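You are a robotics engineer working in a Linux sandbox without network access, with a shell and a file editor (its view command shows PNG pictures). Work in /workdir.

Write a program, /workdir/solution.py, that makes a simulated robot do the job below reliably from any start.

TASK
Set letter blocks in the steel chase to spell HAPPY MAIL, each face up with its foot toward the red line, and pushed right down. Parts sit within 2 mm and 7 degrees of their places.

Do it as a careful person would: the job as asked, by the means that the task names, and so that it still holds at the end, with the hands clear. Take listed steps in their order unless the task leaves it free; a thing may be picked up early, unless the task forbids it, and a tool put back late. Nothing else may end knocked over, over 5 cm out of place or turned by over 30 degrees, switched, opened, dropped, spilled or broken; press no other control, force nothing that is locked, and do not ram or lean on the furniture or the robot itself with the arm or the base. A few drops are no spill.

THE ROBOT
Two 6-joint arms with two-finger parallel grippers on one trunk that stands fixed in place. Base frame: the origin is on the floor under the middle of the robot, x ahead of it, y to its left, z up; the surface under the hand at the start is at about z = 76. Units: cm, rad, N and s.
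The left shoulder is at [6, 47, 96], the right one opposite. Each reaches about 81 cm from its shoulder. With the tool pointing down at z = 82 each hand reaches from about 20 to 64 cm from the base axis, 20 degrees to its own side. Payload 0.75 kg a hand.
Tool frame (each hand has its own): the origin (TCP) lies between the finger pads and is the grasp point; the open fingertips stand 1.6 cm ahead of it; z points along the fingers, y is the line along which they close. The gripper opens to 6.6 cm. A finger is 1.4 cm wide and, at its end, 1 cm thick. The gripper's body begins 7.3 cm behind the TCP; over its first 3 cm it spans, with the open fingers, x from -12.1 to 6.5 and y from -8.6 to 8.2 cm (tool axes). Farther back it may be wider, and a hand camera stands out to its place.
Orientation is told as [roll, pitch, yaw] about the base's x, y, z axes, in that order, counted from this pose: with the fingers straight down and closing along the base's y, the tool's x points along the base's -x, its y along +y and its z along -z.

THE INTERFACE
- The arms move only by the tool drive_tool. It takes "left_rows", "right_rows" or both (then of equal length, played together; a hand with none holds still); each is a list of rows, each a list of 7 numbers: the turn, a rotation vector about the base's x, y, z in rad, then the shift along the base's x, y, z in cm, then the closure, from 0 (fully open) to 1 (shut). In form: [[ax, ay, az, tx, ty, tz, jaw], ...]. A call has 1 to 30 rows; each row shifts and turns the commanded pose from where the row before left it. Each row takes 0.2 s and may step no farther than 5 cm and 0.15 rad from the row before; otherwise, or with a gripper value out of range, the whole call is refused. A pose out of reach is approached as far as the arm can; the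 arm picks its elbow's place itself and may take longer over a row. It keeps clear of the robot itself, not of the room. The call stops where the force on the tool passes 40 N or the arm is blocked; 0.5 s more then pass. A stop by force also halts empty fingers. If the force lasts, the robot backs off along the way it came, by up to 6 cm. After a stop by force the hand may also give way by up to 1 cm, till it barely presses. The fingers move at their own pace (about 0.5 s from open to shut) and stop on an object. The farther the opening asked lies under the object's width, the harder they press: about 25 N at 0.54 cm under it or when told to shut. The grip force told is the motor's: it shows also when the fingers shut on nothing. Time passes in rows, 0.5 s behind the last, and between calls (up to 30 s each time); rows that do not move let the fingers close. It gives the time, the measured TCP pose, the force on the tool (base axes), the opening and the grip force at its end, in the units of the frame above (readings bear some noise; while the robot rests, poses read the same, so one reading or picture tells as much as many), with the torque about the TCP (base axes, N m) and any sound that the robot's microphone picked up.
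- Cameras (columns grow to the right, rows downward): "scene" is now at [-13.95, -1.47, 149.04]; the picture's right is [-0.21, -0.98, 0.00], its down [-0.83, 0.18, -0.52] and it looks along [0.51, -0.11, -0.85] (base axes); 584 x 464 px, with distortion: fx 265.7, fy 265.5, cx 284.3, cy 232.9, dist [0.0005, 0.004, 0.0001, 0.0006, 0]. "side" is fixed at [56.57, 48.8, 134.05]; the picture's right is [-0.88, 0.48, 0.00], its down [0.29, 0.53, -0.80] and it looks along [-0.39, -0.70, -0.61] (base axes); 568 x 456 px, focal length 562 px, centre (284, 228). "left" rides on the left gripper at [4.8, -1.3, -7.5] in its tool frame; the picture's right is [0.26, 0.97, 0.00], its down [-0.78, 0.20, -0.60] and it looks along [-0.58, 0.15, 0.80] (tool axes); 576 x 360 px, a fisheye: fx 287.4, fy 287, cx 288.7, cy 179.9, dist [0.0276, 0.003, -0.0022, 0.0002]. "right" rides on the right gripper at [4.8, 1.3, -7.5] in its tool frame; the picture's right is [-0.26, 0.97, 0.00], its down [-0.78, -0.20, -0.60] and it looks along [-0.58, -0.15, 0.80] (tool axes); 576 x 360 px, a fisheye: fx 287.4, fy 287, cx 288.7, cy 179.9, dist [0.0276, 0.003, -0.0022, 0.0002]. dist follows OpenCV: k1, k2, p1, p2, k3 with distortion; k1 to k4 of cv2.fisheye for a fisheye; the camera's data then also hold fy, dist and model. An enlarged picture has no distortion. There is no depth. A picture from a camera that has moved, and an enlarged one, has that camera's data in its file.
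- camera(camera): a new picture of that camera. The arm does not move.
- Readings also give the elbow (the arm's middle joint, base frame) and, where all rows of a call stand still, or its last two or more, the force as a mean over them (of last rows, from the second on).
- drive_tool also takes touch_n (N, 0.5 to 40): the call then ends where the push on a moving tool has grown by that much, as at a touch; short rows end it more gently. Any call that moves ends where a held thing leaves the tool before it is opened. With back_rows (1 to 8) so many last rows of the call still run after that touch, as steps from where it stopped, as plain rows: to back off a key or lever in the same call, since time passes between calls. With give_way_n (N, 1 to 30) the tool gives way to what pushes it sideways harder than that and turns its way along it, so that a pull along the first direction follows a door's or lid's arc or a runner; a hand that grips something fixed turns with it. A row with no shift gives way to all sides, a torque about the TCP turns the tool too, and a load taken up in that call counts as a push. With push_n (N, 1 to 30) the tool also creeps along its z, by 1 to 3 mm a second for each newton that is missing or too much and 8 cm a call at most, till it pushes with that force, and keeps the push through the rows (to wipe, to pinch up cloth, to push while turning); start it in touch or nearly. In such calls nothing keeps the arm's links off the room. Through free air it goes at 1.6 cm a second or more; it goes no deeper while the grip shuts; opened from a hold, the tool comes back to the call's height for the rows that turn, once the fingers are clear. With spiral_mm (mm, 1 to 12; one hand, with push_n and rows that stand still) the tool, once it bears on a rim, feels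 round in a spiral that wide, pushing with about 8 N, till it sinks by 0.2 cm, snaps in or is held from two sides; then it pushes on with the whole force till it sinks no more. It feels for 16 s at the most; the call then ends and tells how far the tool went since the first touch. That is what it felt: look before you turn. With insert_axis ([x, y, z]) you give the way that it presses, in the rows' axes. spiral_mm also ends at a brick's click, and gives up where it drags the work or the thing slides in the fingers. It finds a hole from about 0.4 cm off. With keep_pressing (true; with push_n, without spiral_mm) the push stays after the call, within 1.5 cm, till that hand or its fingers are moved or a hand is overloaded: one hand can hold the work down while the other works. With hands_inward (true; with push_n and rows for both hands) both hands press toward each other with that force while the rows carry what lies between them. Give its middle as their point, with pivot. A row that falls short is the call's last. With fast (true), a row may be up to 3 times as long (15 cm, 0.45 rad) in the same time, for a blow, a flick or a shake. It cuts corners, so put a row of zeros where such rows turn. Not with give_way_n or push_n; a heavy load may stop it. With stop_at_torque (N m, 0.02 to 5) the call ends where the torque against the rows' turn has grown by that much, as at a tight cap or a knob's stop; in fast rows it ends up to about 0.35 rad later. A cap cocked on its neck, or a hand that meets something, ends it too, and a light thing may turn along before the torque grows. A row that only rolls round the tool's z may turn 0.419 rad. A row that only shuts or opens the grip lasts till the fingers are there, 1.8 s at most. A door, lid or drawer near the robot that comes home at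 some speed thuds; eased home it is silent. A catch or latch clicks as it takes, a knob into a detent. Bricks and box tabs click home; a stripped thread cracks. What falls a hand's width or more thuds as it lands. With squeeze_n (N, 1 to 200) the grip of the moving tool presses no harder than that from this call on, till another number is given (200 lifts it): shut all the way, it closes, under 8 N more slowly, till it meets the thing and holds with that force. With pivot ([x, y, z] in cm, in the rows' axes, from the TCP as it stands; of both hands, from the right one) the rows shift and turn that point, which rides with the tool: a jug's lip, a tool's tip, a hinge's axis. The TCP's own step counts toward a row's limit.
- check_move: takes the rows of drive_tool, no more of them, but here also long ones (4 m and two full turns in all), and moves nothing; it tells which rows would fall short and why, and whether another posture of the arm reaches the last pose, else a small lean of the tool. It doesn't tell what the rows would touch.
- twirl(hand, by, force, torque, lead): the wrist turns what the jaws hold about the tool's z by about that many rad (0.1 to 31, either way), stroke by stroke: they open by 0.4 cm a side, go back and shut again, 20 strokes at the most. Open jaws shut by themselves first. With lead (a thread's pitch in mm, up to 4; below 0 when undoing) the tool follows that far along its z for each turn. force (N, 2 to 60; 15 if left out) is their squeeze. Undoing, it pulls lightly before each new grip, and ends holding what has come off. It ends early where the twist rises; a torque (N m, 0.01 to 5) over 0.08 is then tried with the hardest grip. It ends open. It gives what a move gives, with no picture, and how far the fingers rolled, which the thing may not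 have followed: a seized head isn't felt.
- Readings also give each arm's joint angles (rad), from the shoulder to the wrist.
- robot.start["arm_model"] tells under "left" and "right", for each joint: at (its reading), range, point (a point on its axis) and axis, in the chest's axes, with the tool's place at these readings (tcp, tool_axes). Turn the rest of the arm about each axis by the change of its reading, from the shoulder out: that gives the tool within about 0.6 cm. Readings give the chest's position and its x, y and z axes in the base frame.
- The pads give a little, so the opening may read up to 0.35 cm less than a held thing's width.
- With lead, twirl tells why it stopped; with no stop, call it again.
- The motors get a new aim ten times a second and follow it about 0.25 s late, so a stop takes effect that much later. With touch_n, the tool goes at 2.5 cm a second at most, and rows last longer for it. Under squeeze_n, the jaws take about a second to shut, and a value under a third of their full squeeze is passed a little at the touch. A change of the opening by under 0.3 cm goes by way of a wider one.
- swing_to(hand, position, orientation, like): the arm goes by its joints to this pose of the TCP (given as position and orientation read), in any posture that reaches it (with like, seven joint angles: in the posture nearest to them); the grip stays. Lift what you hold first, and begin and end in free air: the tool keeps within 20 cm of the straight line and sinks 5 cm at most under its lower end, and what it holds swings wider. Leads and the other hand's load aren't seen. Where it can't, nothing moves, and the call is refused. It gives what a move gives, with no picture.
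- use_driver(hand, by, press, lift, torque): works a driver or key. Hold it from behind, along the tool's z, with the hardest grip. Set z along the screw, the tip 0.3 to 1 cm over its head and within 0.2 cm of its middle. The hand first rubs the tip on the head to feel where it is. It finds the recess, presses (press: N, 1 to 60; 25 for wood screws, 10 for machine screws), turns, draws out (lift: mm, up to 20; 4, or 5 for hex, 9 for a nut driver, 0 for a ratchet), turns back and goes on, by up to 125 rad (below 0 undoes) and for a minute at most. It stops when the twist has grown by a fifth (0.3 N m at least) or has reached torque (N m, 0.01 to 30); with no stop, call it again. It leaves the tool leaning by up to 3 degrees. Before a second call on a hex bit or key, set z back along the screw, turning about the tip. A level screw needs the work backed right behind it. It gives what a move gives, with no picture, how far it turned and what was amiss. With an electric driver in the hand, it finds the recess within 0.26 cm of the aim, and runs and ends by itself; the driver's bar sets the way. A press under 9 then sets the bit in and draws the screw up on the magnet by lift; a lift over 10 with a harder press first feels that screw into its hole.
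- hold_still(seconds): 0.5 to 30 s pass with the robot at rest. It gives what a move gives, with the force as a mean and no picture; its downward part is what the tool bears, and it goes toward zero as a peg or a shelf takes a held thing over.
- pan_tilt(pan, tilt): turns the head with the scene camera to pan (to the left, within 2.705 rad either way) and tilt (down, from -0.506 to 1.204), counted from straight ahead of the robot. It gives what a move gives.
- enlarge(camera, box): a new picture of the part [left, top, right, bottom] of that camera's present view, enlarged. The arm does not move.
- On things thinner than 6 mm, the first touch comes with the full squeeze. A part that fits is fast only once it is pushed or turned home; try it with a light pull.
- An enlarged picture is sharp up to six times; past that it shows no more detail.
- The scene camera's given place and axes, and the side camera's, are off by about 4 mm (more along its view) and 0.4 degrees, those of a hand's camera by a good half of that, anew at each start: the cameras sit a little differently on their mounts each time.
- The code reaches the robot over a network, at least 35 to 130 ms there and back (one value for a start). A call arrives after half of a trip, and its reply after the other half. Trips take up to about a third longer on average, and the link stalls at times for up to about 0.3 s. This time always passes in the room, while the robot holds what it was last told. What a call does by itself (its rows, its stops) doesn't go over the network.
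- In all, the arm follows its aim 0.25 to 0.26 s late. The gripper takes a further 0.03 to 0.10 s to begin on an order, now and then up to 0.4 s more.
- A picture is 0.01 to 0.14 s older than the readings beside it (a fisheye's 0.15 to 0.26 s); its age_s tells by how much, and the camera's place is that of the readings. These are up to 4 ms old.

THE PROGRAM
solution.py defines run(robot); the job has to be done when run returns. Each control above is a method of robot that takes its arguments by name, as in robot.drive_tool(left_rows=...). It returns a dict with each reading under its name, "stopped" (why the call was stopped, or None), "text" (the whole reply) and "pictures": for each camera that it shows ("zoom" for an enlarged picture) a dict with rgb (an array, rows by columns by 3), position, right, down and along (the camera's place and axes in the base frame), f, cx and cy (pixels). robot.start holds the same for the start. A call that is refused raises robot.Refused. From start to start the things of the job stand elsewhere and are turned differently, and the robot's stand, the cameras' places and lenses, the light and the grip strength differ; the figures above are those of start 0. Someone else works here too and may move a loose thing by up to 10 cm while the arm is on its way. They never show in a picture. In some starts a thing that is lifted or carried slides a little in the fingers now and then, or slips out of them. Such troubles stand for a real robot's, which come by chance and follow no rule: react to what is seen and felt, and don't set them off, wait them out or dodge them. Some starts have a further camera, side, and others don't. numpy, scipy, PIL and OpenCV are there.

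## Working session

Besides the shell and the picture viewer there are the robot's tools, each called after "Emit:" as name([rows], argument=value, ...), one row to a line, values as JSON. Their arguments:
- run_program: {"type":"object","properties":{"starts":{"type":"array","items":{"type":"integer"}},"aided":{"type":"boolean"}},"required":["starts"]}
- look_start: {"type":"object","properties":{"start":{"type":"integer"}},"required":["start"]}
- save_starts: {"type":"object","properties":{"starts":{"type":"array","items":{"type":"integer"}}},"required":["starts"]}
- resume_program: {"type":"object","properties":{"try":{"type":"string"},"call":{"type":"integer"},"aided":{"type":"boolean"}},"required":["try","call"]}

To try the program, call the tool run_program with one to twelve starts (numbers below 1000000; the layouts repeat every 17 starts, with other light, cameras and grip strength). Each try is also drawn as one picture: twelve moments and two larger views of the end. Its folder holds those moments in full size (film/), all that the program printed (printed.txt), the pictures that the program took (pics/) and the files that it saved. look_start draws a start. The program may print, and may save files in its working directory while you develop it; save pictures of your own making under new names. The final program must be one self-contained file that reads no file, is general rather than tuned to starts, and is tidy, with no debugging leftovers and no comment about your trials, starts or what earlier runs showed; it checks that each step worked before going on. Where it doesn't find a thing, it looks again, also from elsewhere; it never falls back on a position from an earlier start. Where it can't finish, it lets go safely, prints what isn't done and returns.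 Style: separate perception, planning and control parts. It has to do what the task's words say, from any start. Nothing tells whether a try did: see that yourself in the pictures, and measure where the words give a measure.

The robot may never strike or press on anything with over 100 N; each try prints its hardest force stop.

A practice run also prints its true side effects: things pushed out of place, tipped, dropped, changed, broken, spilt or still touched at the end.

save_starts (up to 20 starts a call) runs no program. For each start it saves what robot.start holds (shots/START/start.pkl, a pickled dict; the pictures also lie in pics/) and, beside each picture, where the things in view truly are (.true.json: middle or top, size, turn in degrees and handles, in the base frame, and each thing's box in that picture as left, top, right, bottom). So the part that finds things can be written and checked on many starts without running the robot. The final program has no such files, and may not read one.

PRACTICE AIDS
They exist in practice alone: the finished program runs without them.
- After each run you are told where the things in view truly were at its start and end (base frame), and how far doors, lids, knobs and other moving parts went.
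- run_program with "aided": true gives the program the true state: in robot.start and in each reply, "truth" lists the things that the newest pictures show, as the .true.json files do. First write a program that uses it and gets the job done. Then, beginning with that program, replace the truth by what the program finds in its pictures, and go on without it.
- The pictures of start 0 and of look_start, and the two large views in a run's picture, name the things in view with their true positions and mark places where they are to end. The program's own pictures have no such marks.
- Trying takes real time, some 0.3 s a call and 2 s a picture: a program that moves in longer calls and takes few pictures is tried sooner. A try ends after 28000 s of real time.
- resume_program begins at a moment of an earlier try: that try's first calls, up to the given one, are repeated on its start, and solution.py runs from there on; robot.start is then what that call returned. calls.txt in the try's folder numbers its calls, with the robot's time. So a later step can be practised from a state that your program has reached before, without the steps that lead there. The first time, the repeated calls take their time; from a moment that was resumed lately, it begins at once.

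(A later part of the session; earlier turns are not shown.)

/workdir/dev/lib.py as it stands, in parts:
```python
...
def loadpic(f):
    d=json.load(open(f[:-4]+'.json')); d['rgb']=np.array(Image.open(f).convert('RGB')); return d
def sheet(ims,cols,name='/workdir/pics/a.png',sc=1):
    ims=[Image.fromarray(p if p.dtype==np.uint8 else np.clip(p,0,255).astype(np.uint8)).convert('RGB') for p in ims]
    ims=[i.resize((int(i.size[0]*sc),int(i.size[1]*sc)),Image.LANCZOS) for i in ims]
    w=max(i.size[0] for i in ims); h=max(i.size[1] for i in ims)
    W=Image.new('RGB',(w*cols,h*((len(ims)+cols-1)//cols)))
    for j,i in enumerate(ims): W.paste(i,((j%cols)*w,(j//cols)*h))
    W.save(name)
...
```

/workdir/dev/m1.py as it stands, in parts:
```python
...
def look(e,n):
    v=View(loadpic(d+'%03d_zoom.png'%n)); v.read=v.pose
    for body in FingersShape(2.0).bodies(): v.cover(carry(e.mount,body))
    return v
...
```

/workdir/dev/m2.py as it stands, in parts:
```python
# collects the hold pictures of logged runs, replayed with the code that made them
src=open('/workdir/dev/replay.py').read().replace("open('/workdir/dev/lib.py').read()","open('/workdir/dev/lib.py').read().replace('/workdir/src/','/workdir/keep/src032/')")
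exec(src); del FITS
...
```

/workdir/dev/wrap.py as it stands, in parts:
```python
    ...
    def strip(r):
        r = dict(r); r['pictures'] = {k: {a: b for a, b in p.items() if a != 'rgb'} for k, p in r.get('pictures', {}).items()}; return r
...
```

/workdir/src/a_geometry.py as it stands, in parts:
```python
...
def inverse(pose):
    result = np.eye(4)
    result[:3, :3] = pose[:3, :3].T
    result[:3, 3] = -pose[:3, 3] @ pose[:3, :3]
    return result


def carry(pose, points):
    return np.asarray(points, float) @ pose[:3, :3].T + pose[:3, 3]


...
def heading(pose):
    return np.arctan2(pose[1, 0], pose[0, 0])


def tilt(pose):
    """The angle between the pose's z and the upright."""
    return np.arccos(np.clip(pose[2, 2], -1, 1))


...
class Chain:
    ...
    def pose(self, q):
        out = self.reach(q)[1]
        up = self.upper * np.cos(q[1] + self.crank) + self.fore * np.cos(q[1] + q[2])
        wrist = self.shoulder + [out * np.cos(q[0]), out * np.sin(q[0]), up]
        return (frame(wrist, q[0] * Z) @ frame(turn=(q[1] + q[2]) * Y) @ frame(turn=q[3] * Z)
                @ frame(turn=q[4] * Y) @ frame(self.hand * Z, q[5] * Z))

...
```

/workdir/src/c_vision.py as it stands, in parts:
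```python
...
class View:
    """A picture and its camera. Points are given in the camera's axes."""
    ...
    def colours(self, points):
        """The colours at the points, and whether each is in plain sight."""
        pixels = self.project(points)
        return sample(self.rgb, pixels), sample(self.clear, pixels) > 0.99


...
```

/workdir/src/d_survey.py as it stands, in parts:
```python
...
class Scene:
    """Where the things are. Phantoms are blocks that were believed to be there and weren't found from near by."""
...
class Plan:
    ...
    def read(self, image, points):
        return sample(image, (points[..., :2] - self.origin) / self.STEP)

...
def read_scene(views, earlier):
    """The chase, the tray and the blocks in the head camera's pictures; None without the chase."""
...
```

Emit:
run_program(starts=[347,348,349,350,351,352,353,354,355,356,357,358])

```text
start 347: the program ran to its end; ended at 650 s after 429 calls; force stops 0; side effects: none; picture: runs/035_start347/film.png
truly, at the start (base frame, cm): letter h block middle [49.3, -4.0, 77.6], turned -95.0 degrees; letter a block middle [43.9, -14.9, 77.6], turned 174.0 degrees; letter p block middle [42.1, 0.1, 77.6], turned -148.0 degrees; letter p block middle [49.3, -14.9, 77.6], turned 99.0 degrees; letter y block middle [45.4, -4.9, 77.6], turned 91.0 degrees; letter m block middle [33.7, -21.9, 77.2], turned -68.0 degrees; letter a block middle [51.3, 14.3, 77.6], turned -62.0 degrees; letter i block middle [49.3, 6.8, 77.6], turned -90.0 degrees; letter l block middle [43.3, 13.5, 77.6], turned 39.0 degrees; steel chase middle [34.2, -4.0, 76.7], turned -90.0 degrees; letter e block middle [43.9, -9.2, 77.6], turned -78.0 degrees; letter o block middle [43.9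, 6.8, 77.6], turned -95.0 degrees; letter r block middle [49.3, -9.6, 77.6], turned -100.0 degrees; type tray middle [46.6, -4.0, 76.5], turned -90.0 degrees; letter t block middle [49.3, -20.1, 77.6], turned -81.0 degrees; letter s block middle [49.3, 1.3, 77.6], turned -101.0 degrees
truly, at the end (base frame, cm): letter h block middle [34.8, 7.1, 77.7], turned -90.0 degrees; letter a block middle [34.8, -10.1, 77.7], turned -90.0 degrees; letter p block middle [34.8, -0.3, 77.7], turned -90.0 degrees; letter p block middle [34.8, 2.1, 77.7], turned -90.0 degrees; letter y block middle [34.8, -2.8, 77.7], turned -90.0 degrees; letter m block middle [34.8, -7.6, 77.7], turned -90.0 degrees; letter a block middle [34.8, 4.5, 77.7], turned -90.0 degrees; letter i block middle [34.8, -12.5, 77.7], turned -90.0 degrees; letter l block middle [34.8, -15.0, 77.7], turned -90.0 degrees; letter t block middle [49.3, -20.1, 77.6], turned -81.0 degrees; black card strip middle [62.3, -32.5, 76.0]; patterned paper strip middle [64.8, -40.2, 76.1]
HAPPY MAIL is set.

start 348: the program ran to its end; ended at 679 s after 455 calls; force stops 0; side effects: none; picture: runs/035_start348/film.png
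truly, at the start (base frame, cm): letter h block middle [44.3, 1.0, 77.6], turned -95.0 degrees; letter a block middle [38.9, -9.9, 77.6], turned 174.0 degrees; letter p block middle [37.0, 6.6, 77.6], turned 82.0 degrees; letter p block middle [44.3, -9.9, 77.6], turned 99.0 degrees; letter y block middle [37.9, 2.0, 77.6], turned 78.0 degrees; letter m block middle [29.5, -27.8, 77.2], turned 106.0 degrees; letter a block middle [45.5, 15.0, 77.6], turned -106.0 degrees; letter i block middle [44.4, 10.2, 77.6], turned -27.0 degrees; letter l block middle [37.6, 18.5, 77.6], turned -126.0 degrees; letter e block middle [38.9, -4.2, 77.6], turned -78.0 degrees; letter r block middle [44.3, -4.6, 77.6], turned -100.0 degrees; steel chase middle [29.2, 1.0, 76.7], turned -90.0 degrees; type tray middle [41.6, 1.0, 76.5], turned -90.0 degrees; letter t block middle [44.3, -15.1, 77.6], turned -81.0 degrees; letter s block middle [44.3, 6.3, 77.6], turned -101.0 degrees; letter o block middle [38.9, 11.8, 77.6], turned -95.0 degrees
truly, at the end (base frame, cm): letter h block middle [29.8, 12.0, 77.7], turned -90.0 degrees; letter a block middle [29.8, -5.1, 77.7], turned -90.0 degrees; letter p block middle [29.8, 7.1, 77.7], turned -90.0 degrees; letter p block middle [29.8, 4.7, 77.7], turned -90.0 degrees; letter y block middle [29.8, 2.2, 77.7], turned -90.0 degrees; letter m block middle [29.8, -2.7, 77.7], turned -90.0 degrees; letter a block middle [29.8, 9.5, 77.7], turned -90.0 degrees; letter i block middle [29.8, -7.6, 77.7], turned -90.0 degrees; letter l block middle [29.8, -10.0, 77.7], turned -90.0 degrees; patterned paper strip middle [59.9, -35.2, 76.1]; black card strip middle [57.3, -27.5, 76.0]; letter t block middle [44.3, -15.1, 77.6], turned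 -81.0 degrees; letter o block middle [38.9, 11.8, 77.6], turned -95.0 degrees; gift tag middle [55.0, 18.0, 76.0], turned 12.0 degrees
Looking again: L is not where it was
HAPPY MAIL is set.

start 349: the program ran to its end; ended at 782 s after 521 calls; force stops 0; side effects: none; picture: runs/035_start349/film.png
truly, at the start (base frame, cm): letter h block middle [48.7, -3.7, 77.6], turned -96.0 degrees; letter a block middle [42.0, -15.2, 77.6], turned 59.0 degrees; letter p block middle [43.3, 1.9, 77.6], turned -3.0 degrees; letter p block middle [48.7, -14.6, 77.6], turned 99.0 degrees; letter y block middle [43.3, -3.7, 77.6], turned -101.0 degrees; letter m block middle [42.1, -21.2, 77.6], turned 45.0 degrees; letter a block middle [49.4, 14.3, 77.6], turned 137.0 degrees; letter i block middle [47.2, 7.9, 77.6], turned -157.0 degrees; letter l block middle [45.2, 14.8, 77.6], turned -156.0 degrees; steel chase middle [34.2, -4.0, 76.7], turned -90.0 degrees; letter e block middle [43.3, -8.9, 77.6], turned -78.0 degrees; letter r block middle [48.7, -9.3, 77.6], turned -101.0 degrees; type tray middle [46.0, -3.7, 76.5], turned -90.0 degrees; letter o block middle [43.3, 7.1, 77.6], turned -95.0 degrees; letter t block middle [48.7, -19.8, 77.6], turned -81.0 degrees; letter s block middle [48.7, 1.6, 77.6], turned -101.0 degrees
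truly, at the end (base frame, cm): letter h block middle [34.8, 7.0, 77.7], turned -90.0 degrees; letter a block middle [34.8, -10.1, 77.7], turned -90.0 degrees; letter p block middle [34.8, 2.1, 77.7], turned -90.0 degrees; letter p block middle [34.8, -0.3, 77.7], turned -90.0 degrees; letter y block middle [34.8, -2.8, 77.7], turned -90.0 degrees; letter m block middle [34.8, -7.7, 77.7], turned -90.0 degrees; letter a block middle [34.8, 4.5, 77.7], turned -90.0 degrees; letter i block middle [34.8, -12.6, 77.7], turned -90.0 degrees; letter l block middle [34.8, -15.1, 77.7], turned -90.0 degrees; letter t block middle [48.7, -19.8, 77.6], turned -81.0 degrees; black card strip middle [62.3, -32.5, 76.0]; patterned paper strip middle [64.8, -40.2, 76.1]
Looking again: I is not where it was
HAPPY MAIL is set.

start 350: the program ran to its end; ended at 772 s after 464 calls; force stops 0; side effects: none; picture: runs/035_start350/film.png
truly, at the start (base frame, cm): letter h block middle [49.3, -4.0, 77.6], turned -95.0 degrees; letter a block middle [41.7, -16.0, 77.6], turned -21.0 degrees; letter p block middle [43.9, 1.6, 77.6], turned -3.0 degrees; letter p block middle [49.3, -14.9, 77.6], turned 99.0 degrees; letter y block middle [44.3, -2.3, 77.6], turned 74.0 degrees; letter m block middle [36.5, -22.0, 77.2], turned 96.0 degrees; letter a block middle [47.5, 10.3, 77.6], turned -18.0 degrees; letter i block middle [49.3, 6.8, 77.6], turned -90.0 degrees; letter l block middle [42.4, 12.6, 77.6], turned 155.0 degrees; letter o block middle [43.9, 6.8, 77.6], turned -95.0 degrees; letter e block middle [43.9, -9.2, 77.6], turned -78.0 degrees; steel chase middle [34.2, -4.0, 76.7], turned -90.0 degrees; letter t block middle [49.3, -20.1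, 77.6], turned -81.0 degrees; letter r block middle [49.3, -9.6, 77.6], turned -100.0 degrees; type tray middle [46.6, -4.0, 76.5], turned -90.0 degrees; letter s block middle [49.3, 1.3, 77.6], turned -101.0 degrees
truly, at the end (base frame, cm): letter h block middle [34.8, 7.1, 77.7], turned -90.0 degrees; letter a block middle [34.8, -10.1, 77.7], turned -90.0 degrees; letter p block middle [34.8, 2.1, 77.7], turned -90.0 degrees; letter p block middle [34.8, -0.3, 77.7], turned -90.0 degrees; letter y block middle [34.8, -2.7, 77.7], turned -90.0 degrees; letter m block middle [34.8, -7.6, 77.7], turned -90.0 degrees; letter a block middle [34.8, 4.5, 77.7], turned -90.0 degrees; letter i block middle [34.8, -12.6, 77.7], turned -90.0 degrees; letter l block middle [34.8, -15.0, 77.7], turned -90.0 degrees; letter t block middle [49.3, -20.1, 77.6], turned -81.0 degrees; black card strip middle [62.3, -32.5, 76.0]; patterned paper strip middle [64.8, -40.2, 76.1]
Looking again: Y is not where it was
HAPPY MAIL is set.

start 351: the program ran to its end; ended at 663 s after 430 calls; force stops 0; side effects: none; picture: runs/035_start351/film.png
truly, at the start (base frame, cm): letter h block middle [44.0, 0.5, 77.6], turned -96.0 degrees; letter a block middle [38.5, -10.3, 77.6], turned 173.0 degrees; letter p block middle [38.7, 6.1, 77.6], turned -3.0 degrees; letter p block middle [43.9, -10.3, 77.6], turned 98.0 degrees; letter y block middle [39.8, 1.7, 77.6], turned -73.0 degrees; letter m block middle [31.1, -22.5, 77.2], turned 127.0 degrees; letter a block middle [44.1, 16.6, 77.6], turned -82.0 degrees; letter i block middle [45.0, 11.7, 77.6], turned 84.0 degrees; letter l block middle [37.1, 15.9, 77.6], turned 122.0 degrees; letter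 e block middle [38.6, -4.7, 77.6], turned -78.0 degrees; letter r block middle [44.0, -5.0, 77.6], turned -101.0 degrees; steel chase middle [29.2, 1.0, 76.7], turned -90.0 degrees; letter t block middle [43.9, -15.6, 77.6], turned -81.0 degrees; type tray middle [41.3, 0.5, 76.5], turned -90.0 degrees; letter s block middle [44.0, 5.9, 77.6], turned -101.0 degrees; letter o block middle [38.7, 11.4, 77.6], turned -96.0 degrees
truly, at the end (base frame, cm): letter h block middle [29.8, 12.0, 77.7], turned -90.0 degrees; letter a block middle [29.8, -5.1, 77.7], turned -90.0 degrees; letter p block middle [29.8, 7.1, 77.7], turned -90.0 degrees; letter p block middle [29.8, 4.7, 77.7], turned -90.0 degrees; letter y block middle [29.8, 2.2, 77.7], turned -90.0 degrees; letter m block middle [29.8, -2.7, 77.7], turned -90.0 degrees; letter a block middle [29.8, 9.5, 77.7], turned -90.0 degrees; letter i block middle [29.8, -7.6, 77.7], turned -90.0 degrees; letter l block middle [29.8, -10.0, 77.7], turned -90.0 degrees; patterned paper strip middle [59.9, -35.2, 76.1]; letter t block middle [43.9, -15.6, 77.6], turned -81.0 degrees; black card strip middle [57.3, -27.5, 76.0]; letter o block middle [38.7, 11.4, 77.6], turned -96.0 degrees; gift tag middle [55.0, 18.0, 76.0], turned 12.0 degrees
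HAPPY MAIL is set.

start 352: the program ran to its end; ended at 742 s after 486 calls; force stops 0; side effects: none; picture: runs/035_start352/film.png
truly, at the start (base frame, cm): letter h block middle [49.1, -3.0, 77.6], turned -95.0 degrees; letter a block middle [44.6, -12.1, 77.6], turned -17.0 degrees; letter p block middle [43.7, 2.6, 77.6], turned -2.0 degrees; letter p block middle [49.2, -13.8, 77.6], turned 99.0 degrees; letter y block middle [43.7, -3.0, 77.6], turned -100.0 degrees; letter m block middle [40.6, -30.3, 77.2], turned -90.0 degrees; letter a block middle [49.0, 13.1, 77.6], turned -81.0 degrees; letter i block middle [49.0, 7.9, 77.6], turned -90.0 degrees; letter l block middle [41.2, 13.0, 77.6], turned -100.0 degrees; steel chase middle [34.2, -4.0, 76.7], turned -90.0 degrees; letter e block middle [43.8, -8.2, 77.6], turned -77.0 degrees; letter r block middle [49.2, -8.5, 77.6], turned -100.0 degrees; letter t block middle [49.3, -19.0, 77.6], turned -80.0 degrees; type tray middle [46.4, -3.0, 76.5], turned -89.0 degrees; letter s block middle [49.1, 2.4, 77.6], turned -100.0 degrees; letter o block middle [43.6, 7.8, 77.6], turned -95.0 degrees
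truly, at the end (base frame, cm): letter h block middle [34.8, 7.0, 77.7], turned -90.0 degrees; letter a block middle [34.8, -10.1, 77.7], turned -90.0 degrees; letter p block middle [34.8, 2.1, 77.7], turned -90.0 degrees; letter p block middle [34.8, -0.3, 77.7], turned -90.0 degrees; letter y block middle [34.8, -2.8, 77.7], turned -90.0 degrees; letter m block middle [34.8, -7.7, 77.7], turned -90.0 degrees; letter a block middle [34.8, 4.5, 77.7], turned -90.0 degrees; letter i block middle [34.8, -12.5, 77.7], turned -90.0 degrees; letter l block middle [34.8, -15.0, 77.7], turned -90.0 degrees; letter t block middle [49.3, -19.0, 77.6], turned -80.0 degrees; black card strip middle [62.3, -32.5, 76.0]; patterned paper strip middle [64.8, -40.2, 76.1]
Looking again: A is not where it was
HAPPY MAIL is set.

start 353: the program ran to its end; ended at 597 s after 406 calls; force stops 0; side effects: none; picture: runs/035_start353/film.png
truly, at the start (base frame, cm): letter h block middle [43.6, -7.4, 77.6], turned -94.0 degrees; letter a block middle [38.4, -18.3, 77.6], turned 175.0 degrees; letter p block middle [38.3, -0.5, 77.6], turned -6.0 degrees; letter p block middle [43.8, -18.2, 77.6], turned 100.0 degrees; letter y block middle [38.2, -7.4, 77.6], turned -100.0 degrees; letter m block middle [30.6, -30.1, 77.2], turned -88.0 degrees; letter a block middle [43.3, 8.7, 77.6], turned -81.0 degrees; letter i block middle [43.4, 3.5, 77.6], turned -89.0 degrees; letter l block middle [36.1, 9.4, 77.6], turned 149.0 degrees; letter o block middle [38.0, 3.3, 77.6], turned -94.0 degrees; letter e block middle [38.3, -12.7, 77.6], turned -77.0 degrees; steel chase middle [29.2, -9.0, 76.7], turned -90.0 degrees; letter r block middle [43.7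, -12.9, 77.6], turned -99.0 degrees; letter t block middle [43.9, -23.5, 77.6], turned -79.0 degrees; letter s block middle [43.5, -2.0, 77.6], turned -99.0 degrees; type tray middle [40.9, -7.4, 76.5], turned -89.0 degrees
truly, at the end (base frame, cm): letter h block middle [29.8, 2.1, 77.7], turned -90.0 degrees; letter a block middle [29.8, -15.1, 77.7], turned -91.0 degrees; letter p block middle [29.8, -2.9, 77.7], turned -90.0 degrees; letter p block middle [29.8, -5.3, 77.7], turned -90.0 degrees; letter y block middle [29.8, -7.7, 77.7], turned -90.0 degrees; letter m block middle [29.8, -12.6, 77.7], turned -90.0 degrees; letter a block middle [29.8, -0.5, 77.7], turned -90.0 degrees; letter i block middle [29.8, -17.5, 77.7], turned -90.0 degrees; letter l block middle [29.8, -20.0, 77.7], turned -90.0 degrees; letter t block middle [43.9, -23.5, 77.6], turned -79.0 degrees; black card strip middle [57.3, -37.5, 76.0]; patterned paper strip middle [59.8, -45.2, 76.1]; card scrap middle [54.5, -23.5, 76.0], turned -76.0 degrees; letter e block middle [38.3, -12.7, 77.6], turned -77.0 degrees; letter r block middle [43.7, -12.9, 77.6], turned -99.0 degrees; steel chase middle [29.2, -9.0, 76.7], turned -90.0 degrees
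HAPPY MAIL is set.

start 354: the program ran to its end; ended at 601 s after 401 calls; force stops 0; side effects: none; picture: runs/035_start354/film.png
truly, at the start (base frame, cm): letter h block middle [43.8, -7.5, 77.6], turned -150.0 degrees; letter a block middle [38.9, -19.9, 77.6], turned 174.0 degrees; letter p block middle [38.9, -3.4, 77.6], turned -3.0 degrees; letter p block middle [42.9, -18.2, 77.6], turned -169.0 degrees; letter y block middle [38.9, -9.0, 77.6], turned -101.0 degrees; letter m block middle [27.8, -27.8, 77.2], turned -143.0 degrees; letter a block middle [44.3, 7.0, 77.6], turned -82.0 degrees; letter i block middle [44.3, 1.8, 77.6], turned -90.0 degrees; letter l block middle [38.6, 9.4, 77.6], turned 102.0 degrees; letter e block middle [38.9, -14.2, 77.6], turned -78.0 degrees; steel chase middle [29.2, -9.0, 76.7], turned -90.0 degrees; letter r block middle [44.3, -14.6, 77.6], turned -100.0 degrees; type tray middle [41.6, -9.0, 76.5], turned -90.0 degrees; letter s block middle [44.3, -3.7, 77.6], turned -101.0 degrees; letter o block middle [38.9, 1.8, 77.6], turned -95.0 degrees; letter t block middle [44.3, -25.1, 77.6], turned -81.0 degrees
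truly, at the end (base frame, cm): letter h block middle [29.8, 2.1, 77.7], turned -90.0 degrees; letter a block middle [29.8, -15.1, 77.7], turned -90.0 degrees; letter p block middle [29.8, -2.8, 77.7], turned -90.0 degrees; letter p block middle [29.8, -5.3, 77.7], turned -90.0 degrees; letter y block middle [29.8, -7.7, 77.7], turned -90.0 degrees; letter m block middle [29.8, -12.6, 77.7], turned -90.0 degrees; letter a block middle [29.8, -0.5, 77.7], turned -90.0 degrees; letter i block middle [29.8, -17.5, 77.7], turned -90.0 degrees; letter l block middle [29.8, -20.0, 77.7], turned -90.0 degrees; letter t block middle [44.3, -25.1, 77.6], turned -81.0 degrees; black card strip middle [57.3, -37.5, 76.0]; patterned paper strip middle [59.9, -45.2, 76.1]; letter e block middle [38.9, -14.2, 77.6], turned -78.0 degrees; card scrap middle [54.5, -23.5, 76.0], turned -76.0 degrees; letter r block middle [44.3, -14.6, 77.6], turned -100.0 degrees; steel chase middle [29.2, -9.0, 76.7], turned -90.0 degrees
Looking again: P is not where it was
HAPPY MAIL is set.

start 355: the program ran to its end; ended at 606 s after 403 calls; force stops 0; side effects: none; picture: runs/035_start355/film.png
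truly, at the start (base frame, cm): letter h block middle [42.9, -10.8, 77.6], turned 78.0 degrees; letter a block middle [38.9, -19.9, 77.6], turned 174.0 degrees; letter p block middle [36.6, -2.2, 77.6], turned -85.0 degrees; letter p block middle [44.3, -19.9, 77.6], turned 99.0 degrees; letter y block middle [38.9, -9.0, 77.6], turned -101.0 degrees; letter m block middle [30.3, -28.8, 77.2], turned -102.0 degrees; letter a block middle [46.6, 7.7, 77.6], turned -111.0 degrees; letter i block middle [45.2, 2.2, 77.6], turned 19.0 degrees; letter l block middle [37.3, 8.8, 77.6], turned 33.0 degrees; letter o block middle [38.9, 1.8, 77.6], turned -95.0 degrees; letter s block middle [44.3, -3.7, 77.6], turned -101.0 degrees; steel chase middle [29.2, -9.0, 76.7], turned -90.0 degrees; type tray middle [41.6, -9.0, 76.5], turned -90.0 degrees; gift tag middle [55.0, 8.0, 76.0], turned 12.0 degrees; letter e block middle [38.9, -14.2, 77.6], turned -78.0 degrees; gift tag middle [54.0, 0.0, 76.0], turned -5.0 degrees
truly, at the end (base frame, cm): letter h block middle [29.8, 2.1, 77.7], turned -90.0 degrees; letter a block middle [29.8, -15.1, 77.7], turned -90.0 degrees; letter p block middle [29.8, -2.8, 77.7], turned -90.0 degrees; letter p block middle [29.8, -5.3, 77.7], turned -90.0 degrees; letter y block middle [29.8, -7.7, 77.7], turned -90.0 degrees; letter m block middle [29.8, -12.6, 77.7], turned -90.0 degrees; letter a block middle [29.8, -0.5, 77.7], turned -90.0 degrees; letter i block middle [29.8, -17.6, 77.7], turned -90.0 degrees; letter l block middle [29.8, -20.0, 77.7], turned -90.0 degrees; letter t block middle [44.3, -25.1, 77.6], turned -81.0 degrees; black card strip middle [57.3, -37.5, 76.0]; patterned paper strip middle [59.8, -45.2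, 76.1]; letter e block middle [38.9, -14.2, 77.6], turned -78.0 degrees; card scrap middle [54.5, -23.5, 76.0], turned -76.0 degrees; letter r block middle [44.3, -14.6, 77.6], turned -100.0 degrees; steel chase middle [29.2, -9.0, 76.7], turned -90.0 degrees
truly, parts that move: letter scale tare button slides from 0 (shut) to 2 (open) mm: -0 at the start, -0 to -0 on the way, -0 at the end
Looking again: L is not where it was
HAPPY MAIL is set.

start 356: the program ran to its end; ended at 537 s after 378 calls; force stops 0; side effects: none; picture: runs/035_start356/film.png
truly, at the start (base frame, cm): letter h block middle [46.6, -8.1, 77.6], turned -88.0 degrees; letter a block middle [36.7, -17.7, 77.6], turned -92.0 degrees; letter p block middle [38.9, -3.4, 77.6], turned -3.0 degrees; letter p block middle [42.0, -21.3, 77.6], turned 133.0 degrees; letter y block middle [37.1, -8.6, 77.6], turned -159.0 degrees; letter m block middle [26.1, -33.9, 77.2], turned 77.0 degrees; letter a block middle [46.5, 8.1, 77.6], turned -58.0 degrees; letter i block middle [44.3, 1.8, 77.6], turned -90.0 degrees; letter l block middle [36.9, 6.2, 77.6], turned -111.0 degrees; letter e block middle [38.9, -14.2, 77.6], turned -78.0 degrees; steel chase middle [29.2, -9.0, 76.7], turned -90.0 degrees; letter r block middle [44.3, -14.6, 77.6], turned -100.0 degrees; type tray middle [41.6, -9.0, 76.5], turned -90.0 degrees; letter s block middle [44.3, -3.7, 77.6], turned -101.0 degrees; letter t block middle [44.3, -25.1, 77.6], turned -81.0 degrees; letter o block middle [38.9, 1.8, 77.6], turned -95.0 degrees
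truly, at the end (base frame, cm): letter h block middle [29.8, 2.0, 77.7], turned -90.0 degrees; letter a block middle [29.8, -15.1, 77.7], turned -90.0 degrees; letter p block middle [29.8, -2.8, 77.7], turned -90.0 degrees; letter p block middle [29.8, -5.3, 77.7], turned -90.0 degrees; letter y block middle [29.8, -7.7, 77.7], turned -90.0 degrees; letter m block middle [29.8, -12.7, 77.7], turned -90.0 degrees; letter a block middle [29.8, -0.5, 77.7], turned -90.0 degrees; letter i block middle [29.8, -17.6, 77.7], turned -90.0 degrees; letter l block middle [29.8, -20.0, 77.7], turned -90.0 degrees; letter t block middle [44.3, -25.1, 77.6], turned -81.0 degrees; black card strip middle [57.3, -37.5, 76.0]; patterned paper strip middle [59.8, -45.2, 76.1]; letter e block middle [38.9, -14.2, 77.6], turned -78.0 degrees; card scrap middle [54.5, -23.5, 76.0], turned -76.0 degrees; letter r block middle [44.3, -14.6, 77.6], turned -100.0 degrees; steel chase middle [29.2, -9.0, 76.7], turned -90.0 degrees
HAPPY MAIL is set.

start 357: the program ran to its end; ended at 657 s after 456 calls; force stops 0; side effects: none; picture: runs/035_start357/film.png
truly, at the start (base frame, cm): letter h block middle [44.0, -6.0, 77.6], turned -94.0 degrees; letter a block middle [39.0, -17.0, 77.6], turned 175.0 degrees; letter p block middle [38.5, -0.6, 77.6], turned -1.0 degrees; letter p block middle [43.9, -15.4, 77.6], turned -89.0 degrees; letter y block middle [36.6, -6.6, 77.6], turned -162.0 degrees; letter m block middle [32.6, -35.7, 77.2], turned -93.0 degrees; letter a block middle [44.5, 11.0, 77.6], turned -151.0 degrees; letter i block middle [43.7, 4.9, 77.6], turned -88.0 degrees; letter l block middle [38.1, 9.9, 77.6], turned -81.0 degrees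; letter o block middle [38.3, 4.6, 77.6], turned -93.0 degrees; letter e block middle [38.8, -11.4, 77.6], turned -76.0 degrees; steel chase middle [29.2, -9.0, 76.7], turned -90.0 degrees; letter r block middle [44.2, -11.5, 77.6], turned -99.0 degrees; type tray middle [41.3, -6.1, 76.5], turned -88.0 degrees; letter t block middle [44.5, -22.1, 77.6], turned -79.0 degrees; letter s block middle [43.9, -0.7, 77.6], turned -99.0 degrees
truly, at the end (base frame, cm): letter h block middle [29.8, 2.0, 77.7], turned -90.0 degrees; letter a block middle [29.8, -15.1, 77.7], turned -90.0 degrees; letter p block middle [29.8, -5.3, 77.7], turned -90.0 degrees; letter p block middle [29.8, -2.8, 77.7], turned -90.0 degrees; letter y block middle [29.8, -7.7, 77.7], turned -90.0 degrees; letter m block middle [29.8, -12.6, 77.7], turned -90.0 degrees; letter a block middle [29.8, -0.5, 77.7], turned -90.0 degrees; letter i block middle [29.8, -17.5, 77.7], turned -90.0 degrees; letter l block middle [29.8, -20.0, 77.7], turned -90.0 degrees; letter t block middle [44.5, -22.1, 77.6], turned -79.0 degrees; black card strip middle [57.3, -37.5, 76.0]; patterned paper strip middle [59.9, -45.2, 76.1]; card scrap middle [54.5, -23.5, 76.0], turned -76.0 degrees; letter e block middle [38.8, -11.4, 77.6], turned -76.0 degrees; letter r block middle [44.2, -11.5, 77.6], turned -99.0 degrees; steel chase middle [29.2, -9.0, 76.7], turned -90.0 degrees
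truly, parts that move: letter scale tare button slides from 0 (shut) to 2 (open) mm: -0 at the start, -0 to -0 on the way, -0 at the end
HAPPY MAIL is set.

start 358: the program ran to its end; ended at 720 s after 472 calls; force stops 0; side effects: none; picture: runs/035_start358/film.png
truly, at the start (base frame, cm): letter h block middle [49.3, -4.0, 77.6], turned -95.0 degrees; letter a block middle [43.9, -14.9, 77.6], turned 174.0 degrees; letter p block middle [43.9, 1.6, 77.6], turned -3.0 degrees; letter p block middle [49.3, -14.9, 77.6], turned 99.0 degrees; letter y block middle [43.9, -4.0, 77.6], turned -101.0 degrees; letter m block middle [30.9, -21.4, 77.2], turned -29.0 degrees; letter a block middle [51.5, 14.7, 77.6], turned -72.0 degrees; letter i block middle [49.3, 6.8, 77.6], turned -90.0 degrees; letter l block middle [43.9, 12.1, 77.6], turned -83.0 degrees; letter o block middle [43.9, 6.8, 77.6], turned -95.0 degrees; steel chase middle [34.2, -4.0, 76.7], turned -90.0 degrees; letter s block middle [49.3, 1.3, 77.6], turned -101.0 degrees; type tray middle [46.6, -4.0, 76.5], turned -90.0 degrees; letter e block middle [43.9, -9.2, 77.6], turned -78.0 degrees; letter r block middle [49.3, -9.6, 77.6], turned -100.0 degrees; gift tag middle [60.0, 13.0, 76.0], turned 12.0 degrees
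truly, at the end (base frame, cm): letter h block middle [34.8, 7.1, 77.7], turned -90.0 degrees; letter a block middle [34.8, -10.2, 77.7], turned -90.0 degrees; letter p block middle [34.8, 2.1, 77.7], turned -90.0 degrees; letter p block middle [34.8, -0.3, 77.7], turned -90.0 degrees; letter y block middle [34.8, -2.7, 77.7], turned -90.0 degrees; letter m block middle [34.8, -7.7, 77.7], turned -90.0 degrees; letter a block middle [34.8, 4.5, 77.7], turned -90.0 degrees; letter i block middle [34.8, -12.6, 77.7], turned -90.0 degrees; letter l block middle [34.8, -15.1, 77.7], turned -90.0 degrees; letter t block middle [49.3, -20.1, 77.6], turned -81.0 degrees; black card strip middle [62.3, -32.5, 76.0]; patterned paper strip middle [64.9, -40.2, 76.1]
Looking again: A is not where it was
HAPPY MAIL is set.
```

```bash
cd /workdir && cp solution.py keep/solution_035.py && rm -rf keep/src035 && cp -r src keep/src035 && ls runs/035_start348 && cat runs/035_start348/printed.txt && head -30 runs/035_start348/calls.txt | cut -c1-200; for s in 348 349 350 352 354 355 358; do echo == $s; grep -n "pan_tilt" runs/035_start$s/calls.txt | cut -c1-120; done; ls dev
```

```text
calls.txt
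film
film.png
pics
printed.txt
solution.py
Looking again: L is not where it was
HAPPY MAIL is set.
1 1.4 s swing_to
2 3.4 s swing_to
3 4.6 s pan_tilt
4 4.7 s camera
5 4.8 s enlarge
6 4.9 s enlarge
7 5.0 s enlarge
8 11.0 s drive_tool
9 15.8 s drive_tool
10 15.9 s camera
11 21.6 s drive_tool
12 21.7 s camera
13 24.7 s drive_tool
14 24.7 s camera
15 27.7 s drive_tool
16 27.8 s enlarge
17 30.9 s drive_tool
18 32.7 s swing_to
19 33.7 s drive_tool
20 38.5 s drive_tool
21 38.6 s camera
22 44.2 s drive_tool
23 44.3 s camera
24 47.4 s drive_tool
25 47.4 s camera
26 50.4 s drive_tool
27 50.5 s enlarge
28 53.6 s drive_tool
29 55.5 s swing_to
30 60.4 s drive_tool
== 348
3:3 4.6 s pan_tilt
340:340 548.7 s pan_tilt
451:451 678.8 s pan_tilt
== 349
3:3 4.5 s pan_tilt
326:326 504.7 s pan_tilt
517:517 781.4 s pan_tilt
== 350
3:3 4.3 s pan_tilt
175:175 312.2 s pan_tilt
460:460 771.5 s pan_tilt
== 352
3:3 4.7 s pan_tilt
68:68 117.0 s pan_tilt
482:482 742.0 s pan_tilt
== 354
3:3 4.7 s pan_tilt
98:98 173.9 s pan_tilt
397:397 600.7 s pan_tilt
== 355
3:3 4.7 s pan_tilt
295:295 472.3 s pan_tilt
399:399 605.2 s pan_tilt
== 358
3:3 4.7 s pan_tilt
76:76 128.9 s pan_tilt
468:468 719.3 s pan_tilt
ac.py
an1.py
an2.py
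an3.py
an4.py
b1.py
b2.py
b3.py
b4.py
b5.py
b6.py
b7.py
b8.py
belief.py
bundle.py
c1.pkl
c1.py
c2.pkl
c2.py
c3.pkl
c3.py
c4.py
cam.py
chase14.pkl
chase14b.pkl
collect.py
e1.py
e2.py
ed.py
fing.pkl
fing.py
fit0.py
fits.py
gl0.py
gl1.py
gl2.py
glyph.py
grab.py
grab2.py
h1.pkl
h1.py
h2.py
h3.py
hooks.py
i1.py
i2.py
ink.npy
k1.py
k10.py
k11.py
k12.py
k13.py
k14.py
k2.py
k3.py
k4.py
k5.py
k6.py
k7.py
k8.py
k9.py
kin.py
lag2.py
lag3.py
lagfit.py
lib.py
m1.py
m2.py
m3.py
m4.py
nb.py
p1.py
p2.py
pics.py
provoke.py
pv1.txt
pv2.txt
replay.py
s1.py
s2.py
s3.py
s4.py
s5.py
simple.py
st.py
sum.py
t1.py
t2.py
t3.py
top14.pkl
track.py
util.py
vertex.py
w1.py
w2.py
w3.py
wrap.py
x1.py
x2.py
x3.py
```

View /workdir/runs/035_start349/film.png

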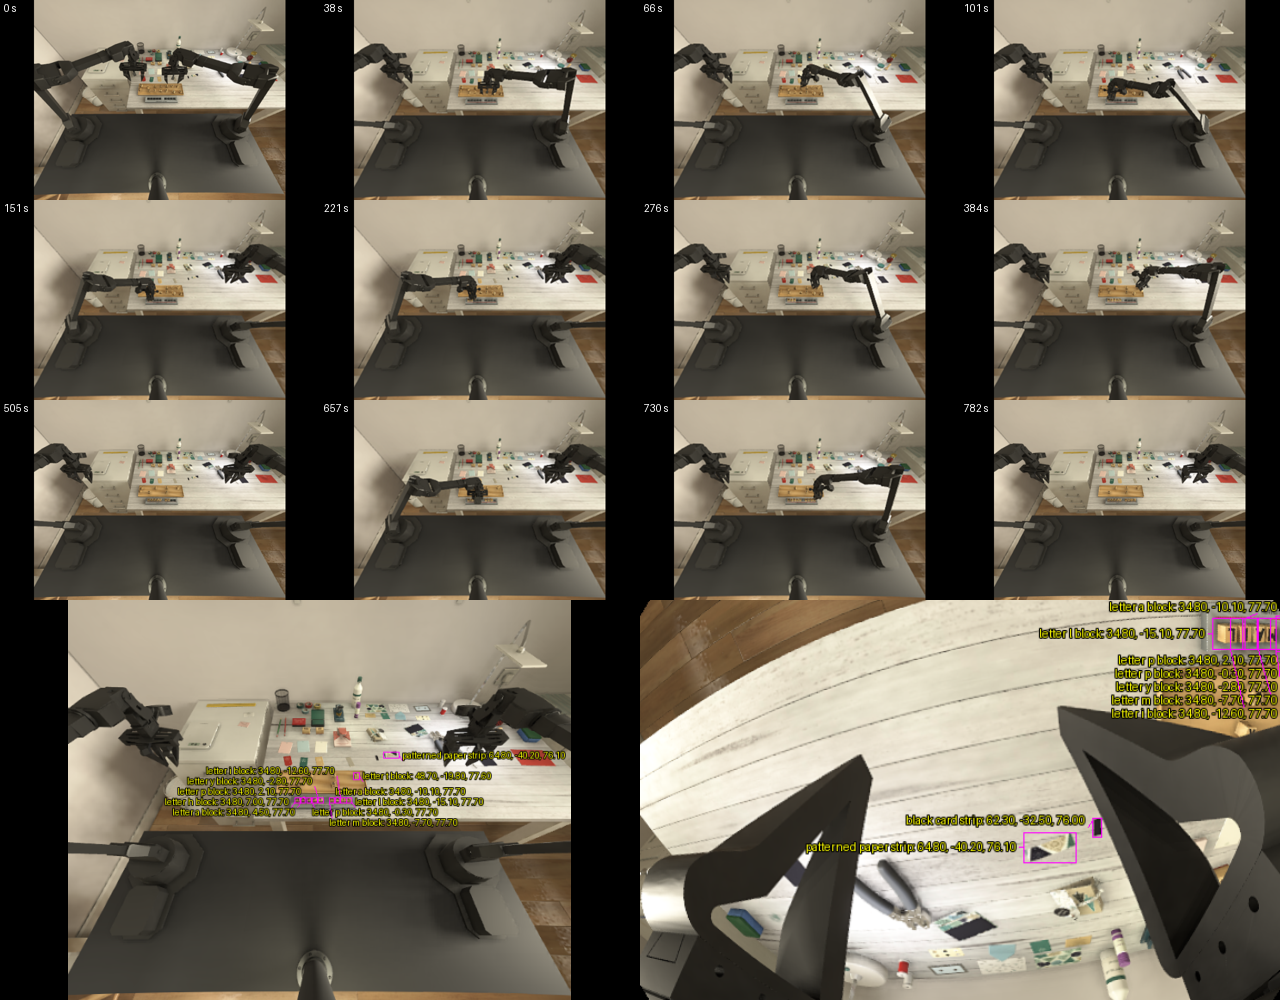

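```bash
cd /workdir && export OMP_NUM_THREADS=1 OPENBLAS_NUM_THREADS=1 && cat > dev/q1.py <<'EOF'
exec(open('/workdir/dev/lib.py').read())
rows=[]
for s,letter,n in [(348,'L',340),(349,'I',326),(350,'Y',175),(352,'A',68),(354,'P',98),(355,'L',295),(358,'A',76)]:
    d='/workdir/runs/035_start%d/pics/'%s
    def views(k): return [View(loadpic(d+'%03d_zoom.png'%j)) for j in range(k+2,k+5) if os.path.exists(d+'%03d_zoom.png'%j)]
    va,vb=views(3),views(n)
    a=read_scene(va,Scene()); b=read_scene(vb,a)
    f=lambda sc:[(np.round(k.pose[:2,3],1).tolist(),round(np.degrees(heading(k.pose))),round(np.degrees(tilt(k.pose)))) for k in sc.loose if k.letter==letter]
    print(s,letter,'first',f(a),'second',f(b))
    for v in (va,vb):
        c=a.chase[:3,3]; xs=np.arange(c[0]+23,c[0]-6,-.08); ys=np.arange(c[1]+24,c[1]-28,-.08)
        P=np.stack([*np.meshgrid(xs,ys,indexing='ij'),np.full((len(xs),len(ys)),78.6)],-1); im=np.zeros(P.shape,np.float32)
        for w in v:
            col,sh=w.colours(carry(inverse(w.pose),P)); im[sh]=col[sh]
        im=im.astype(np.uint8).copy(); cv2.putText(im,'%d %s'%(s,letter),(5,25),0,.9,(255,0,0),2); rows.append(im)
    print('   ',*[l.strip() for l in open('/workdir/runs/035_start%d/calls.txt'%s).readlines()[n-9:n]],sep=' | ')
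sheet(rows,4,sc=.7)
EOF
python3 dev/q1.py
```

```text
Traceback (most recent call last):
  File "/workdir/dev/q1.py", line 7, in <module>
    a=read_scene(va,Scene()); b=read_scene(vb,a)
                                ~~~~~~~~~~^^^^^^
  File "/workdir/src/d_survey.py", line 288, in read_scene
    chase = Plan(views, TABLE_Z + CHASE_HEIGHT).find_chase()
            ~~~~^^^^^^^^^^^^^^^^^^^^^^^^^^^^^^^
  File "/workdir/src/d_survey.py", line 172, in __init__
    self.height, self.eye = height, views[0].pose[:3, 3]
                                    ~~~~~^^^
IndexError: list index out of range
```

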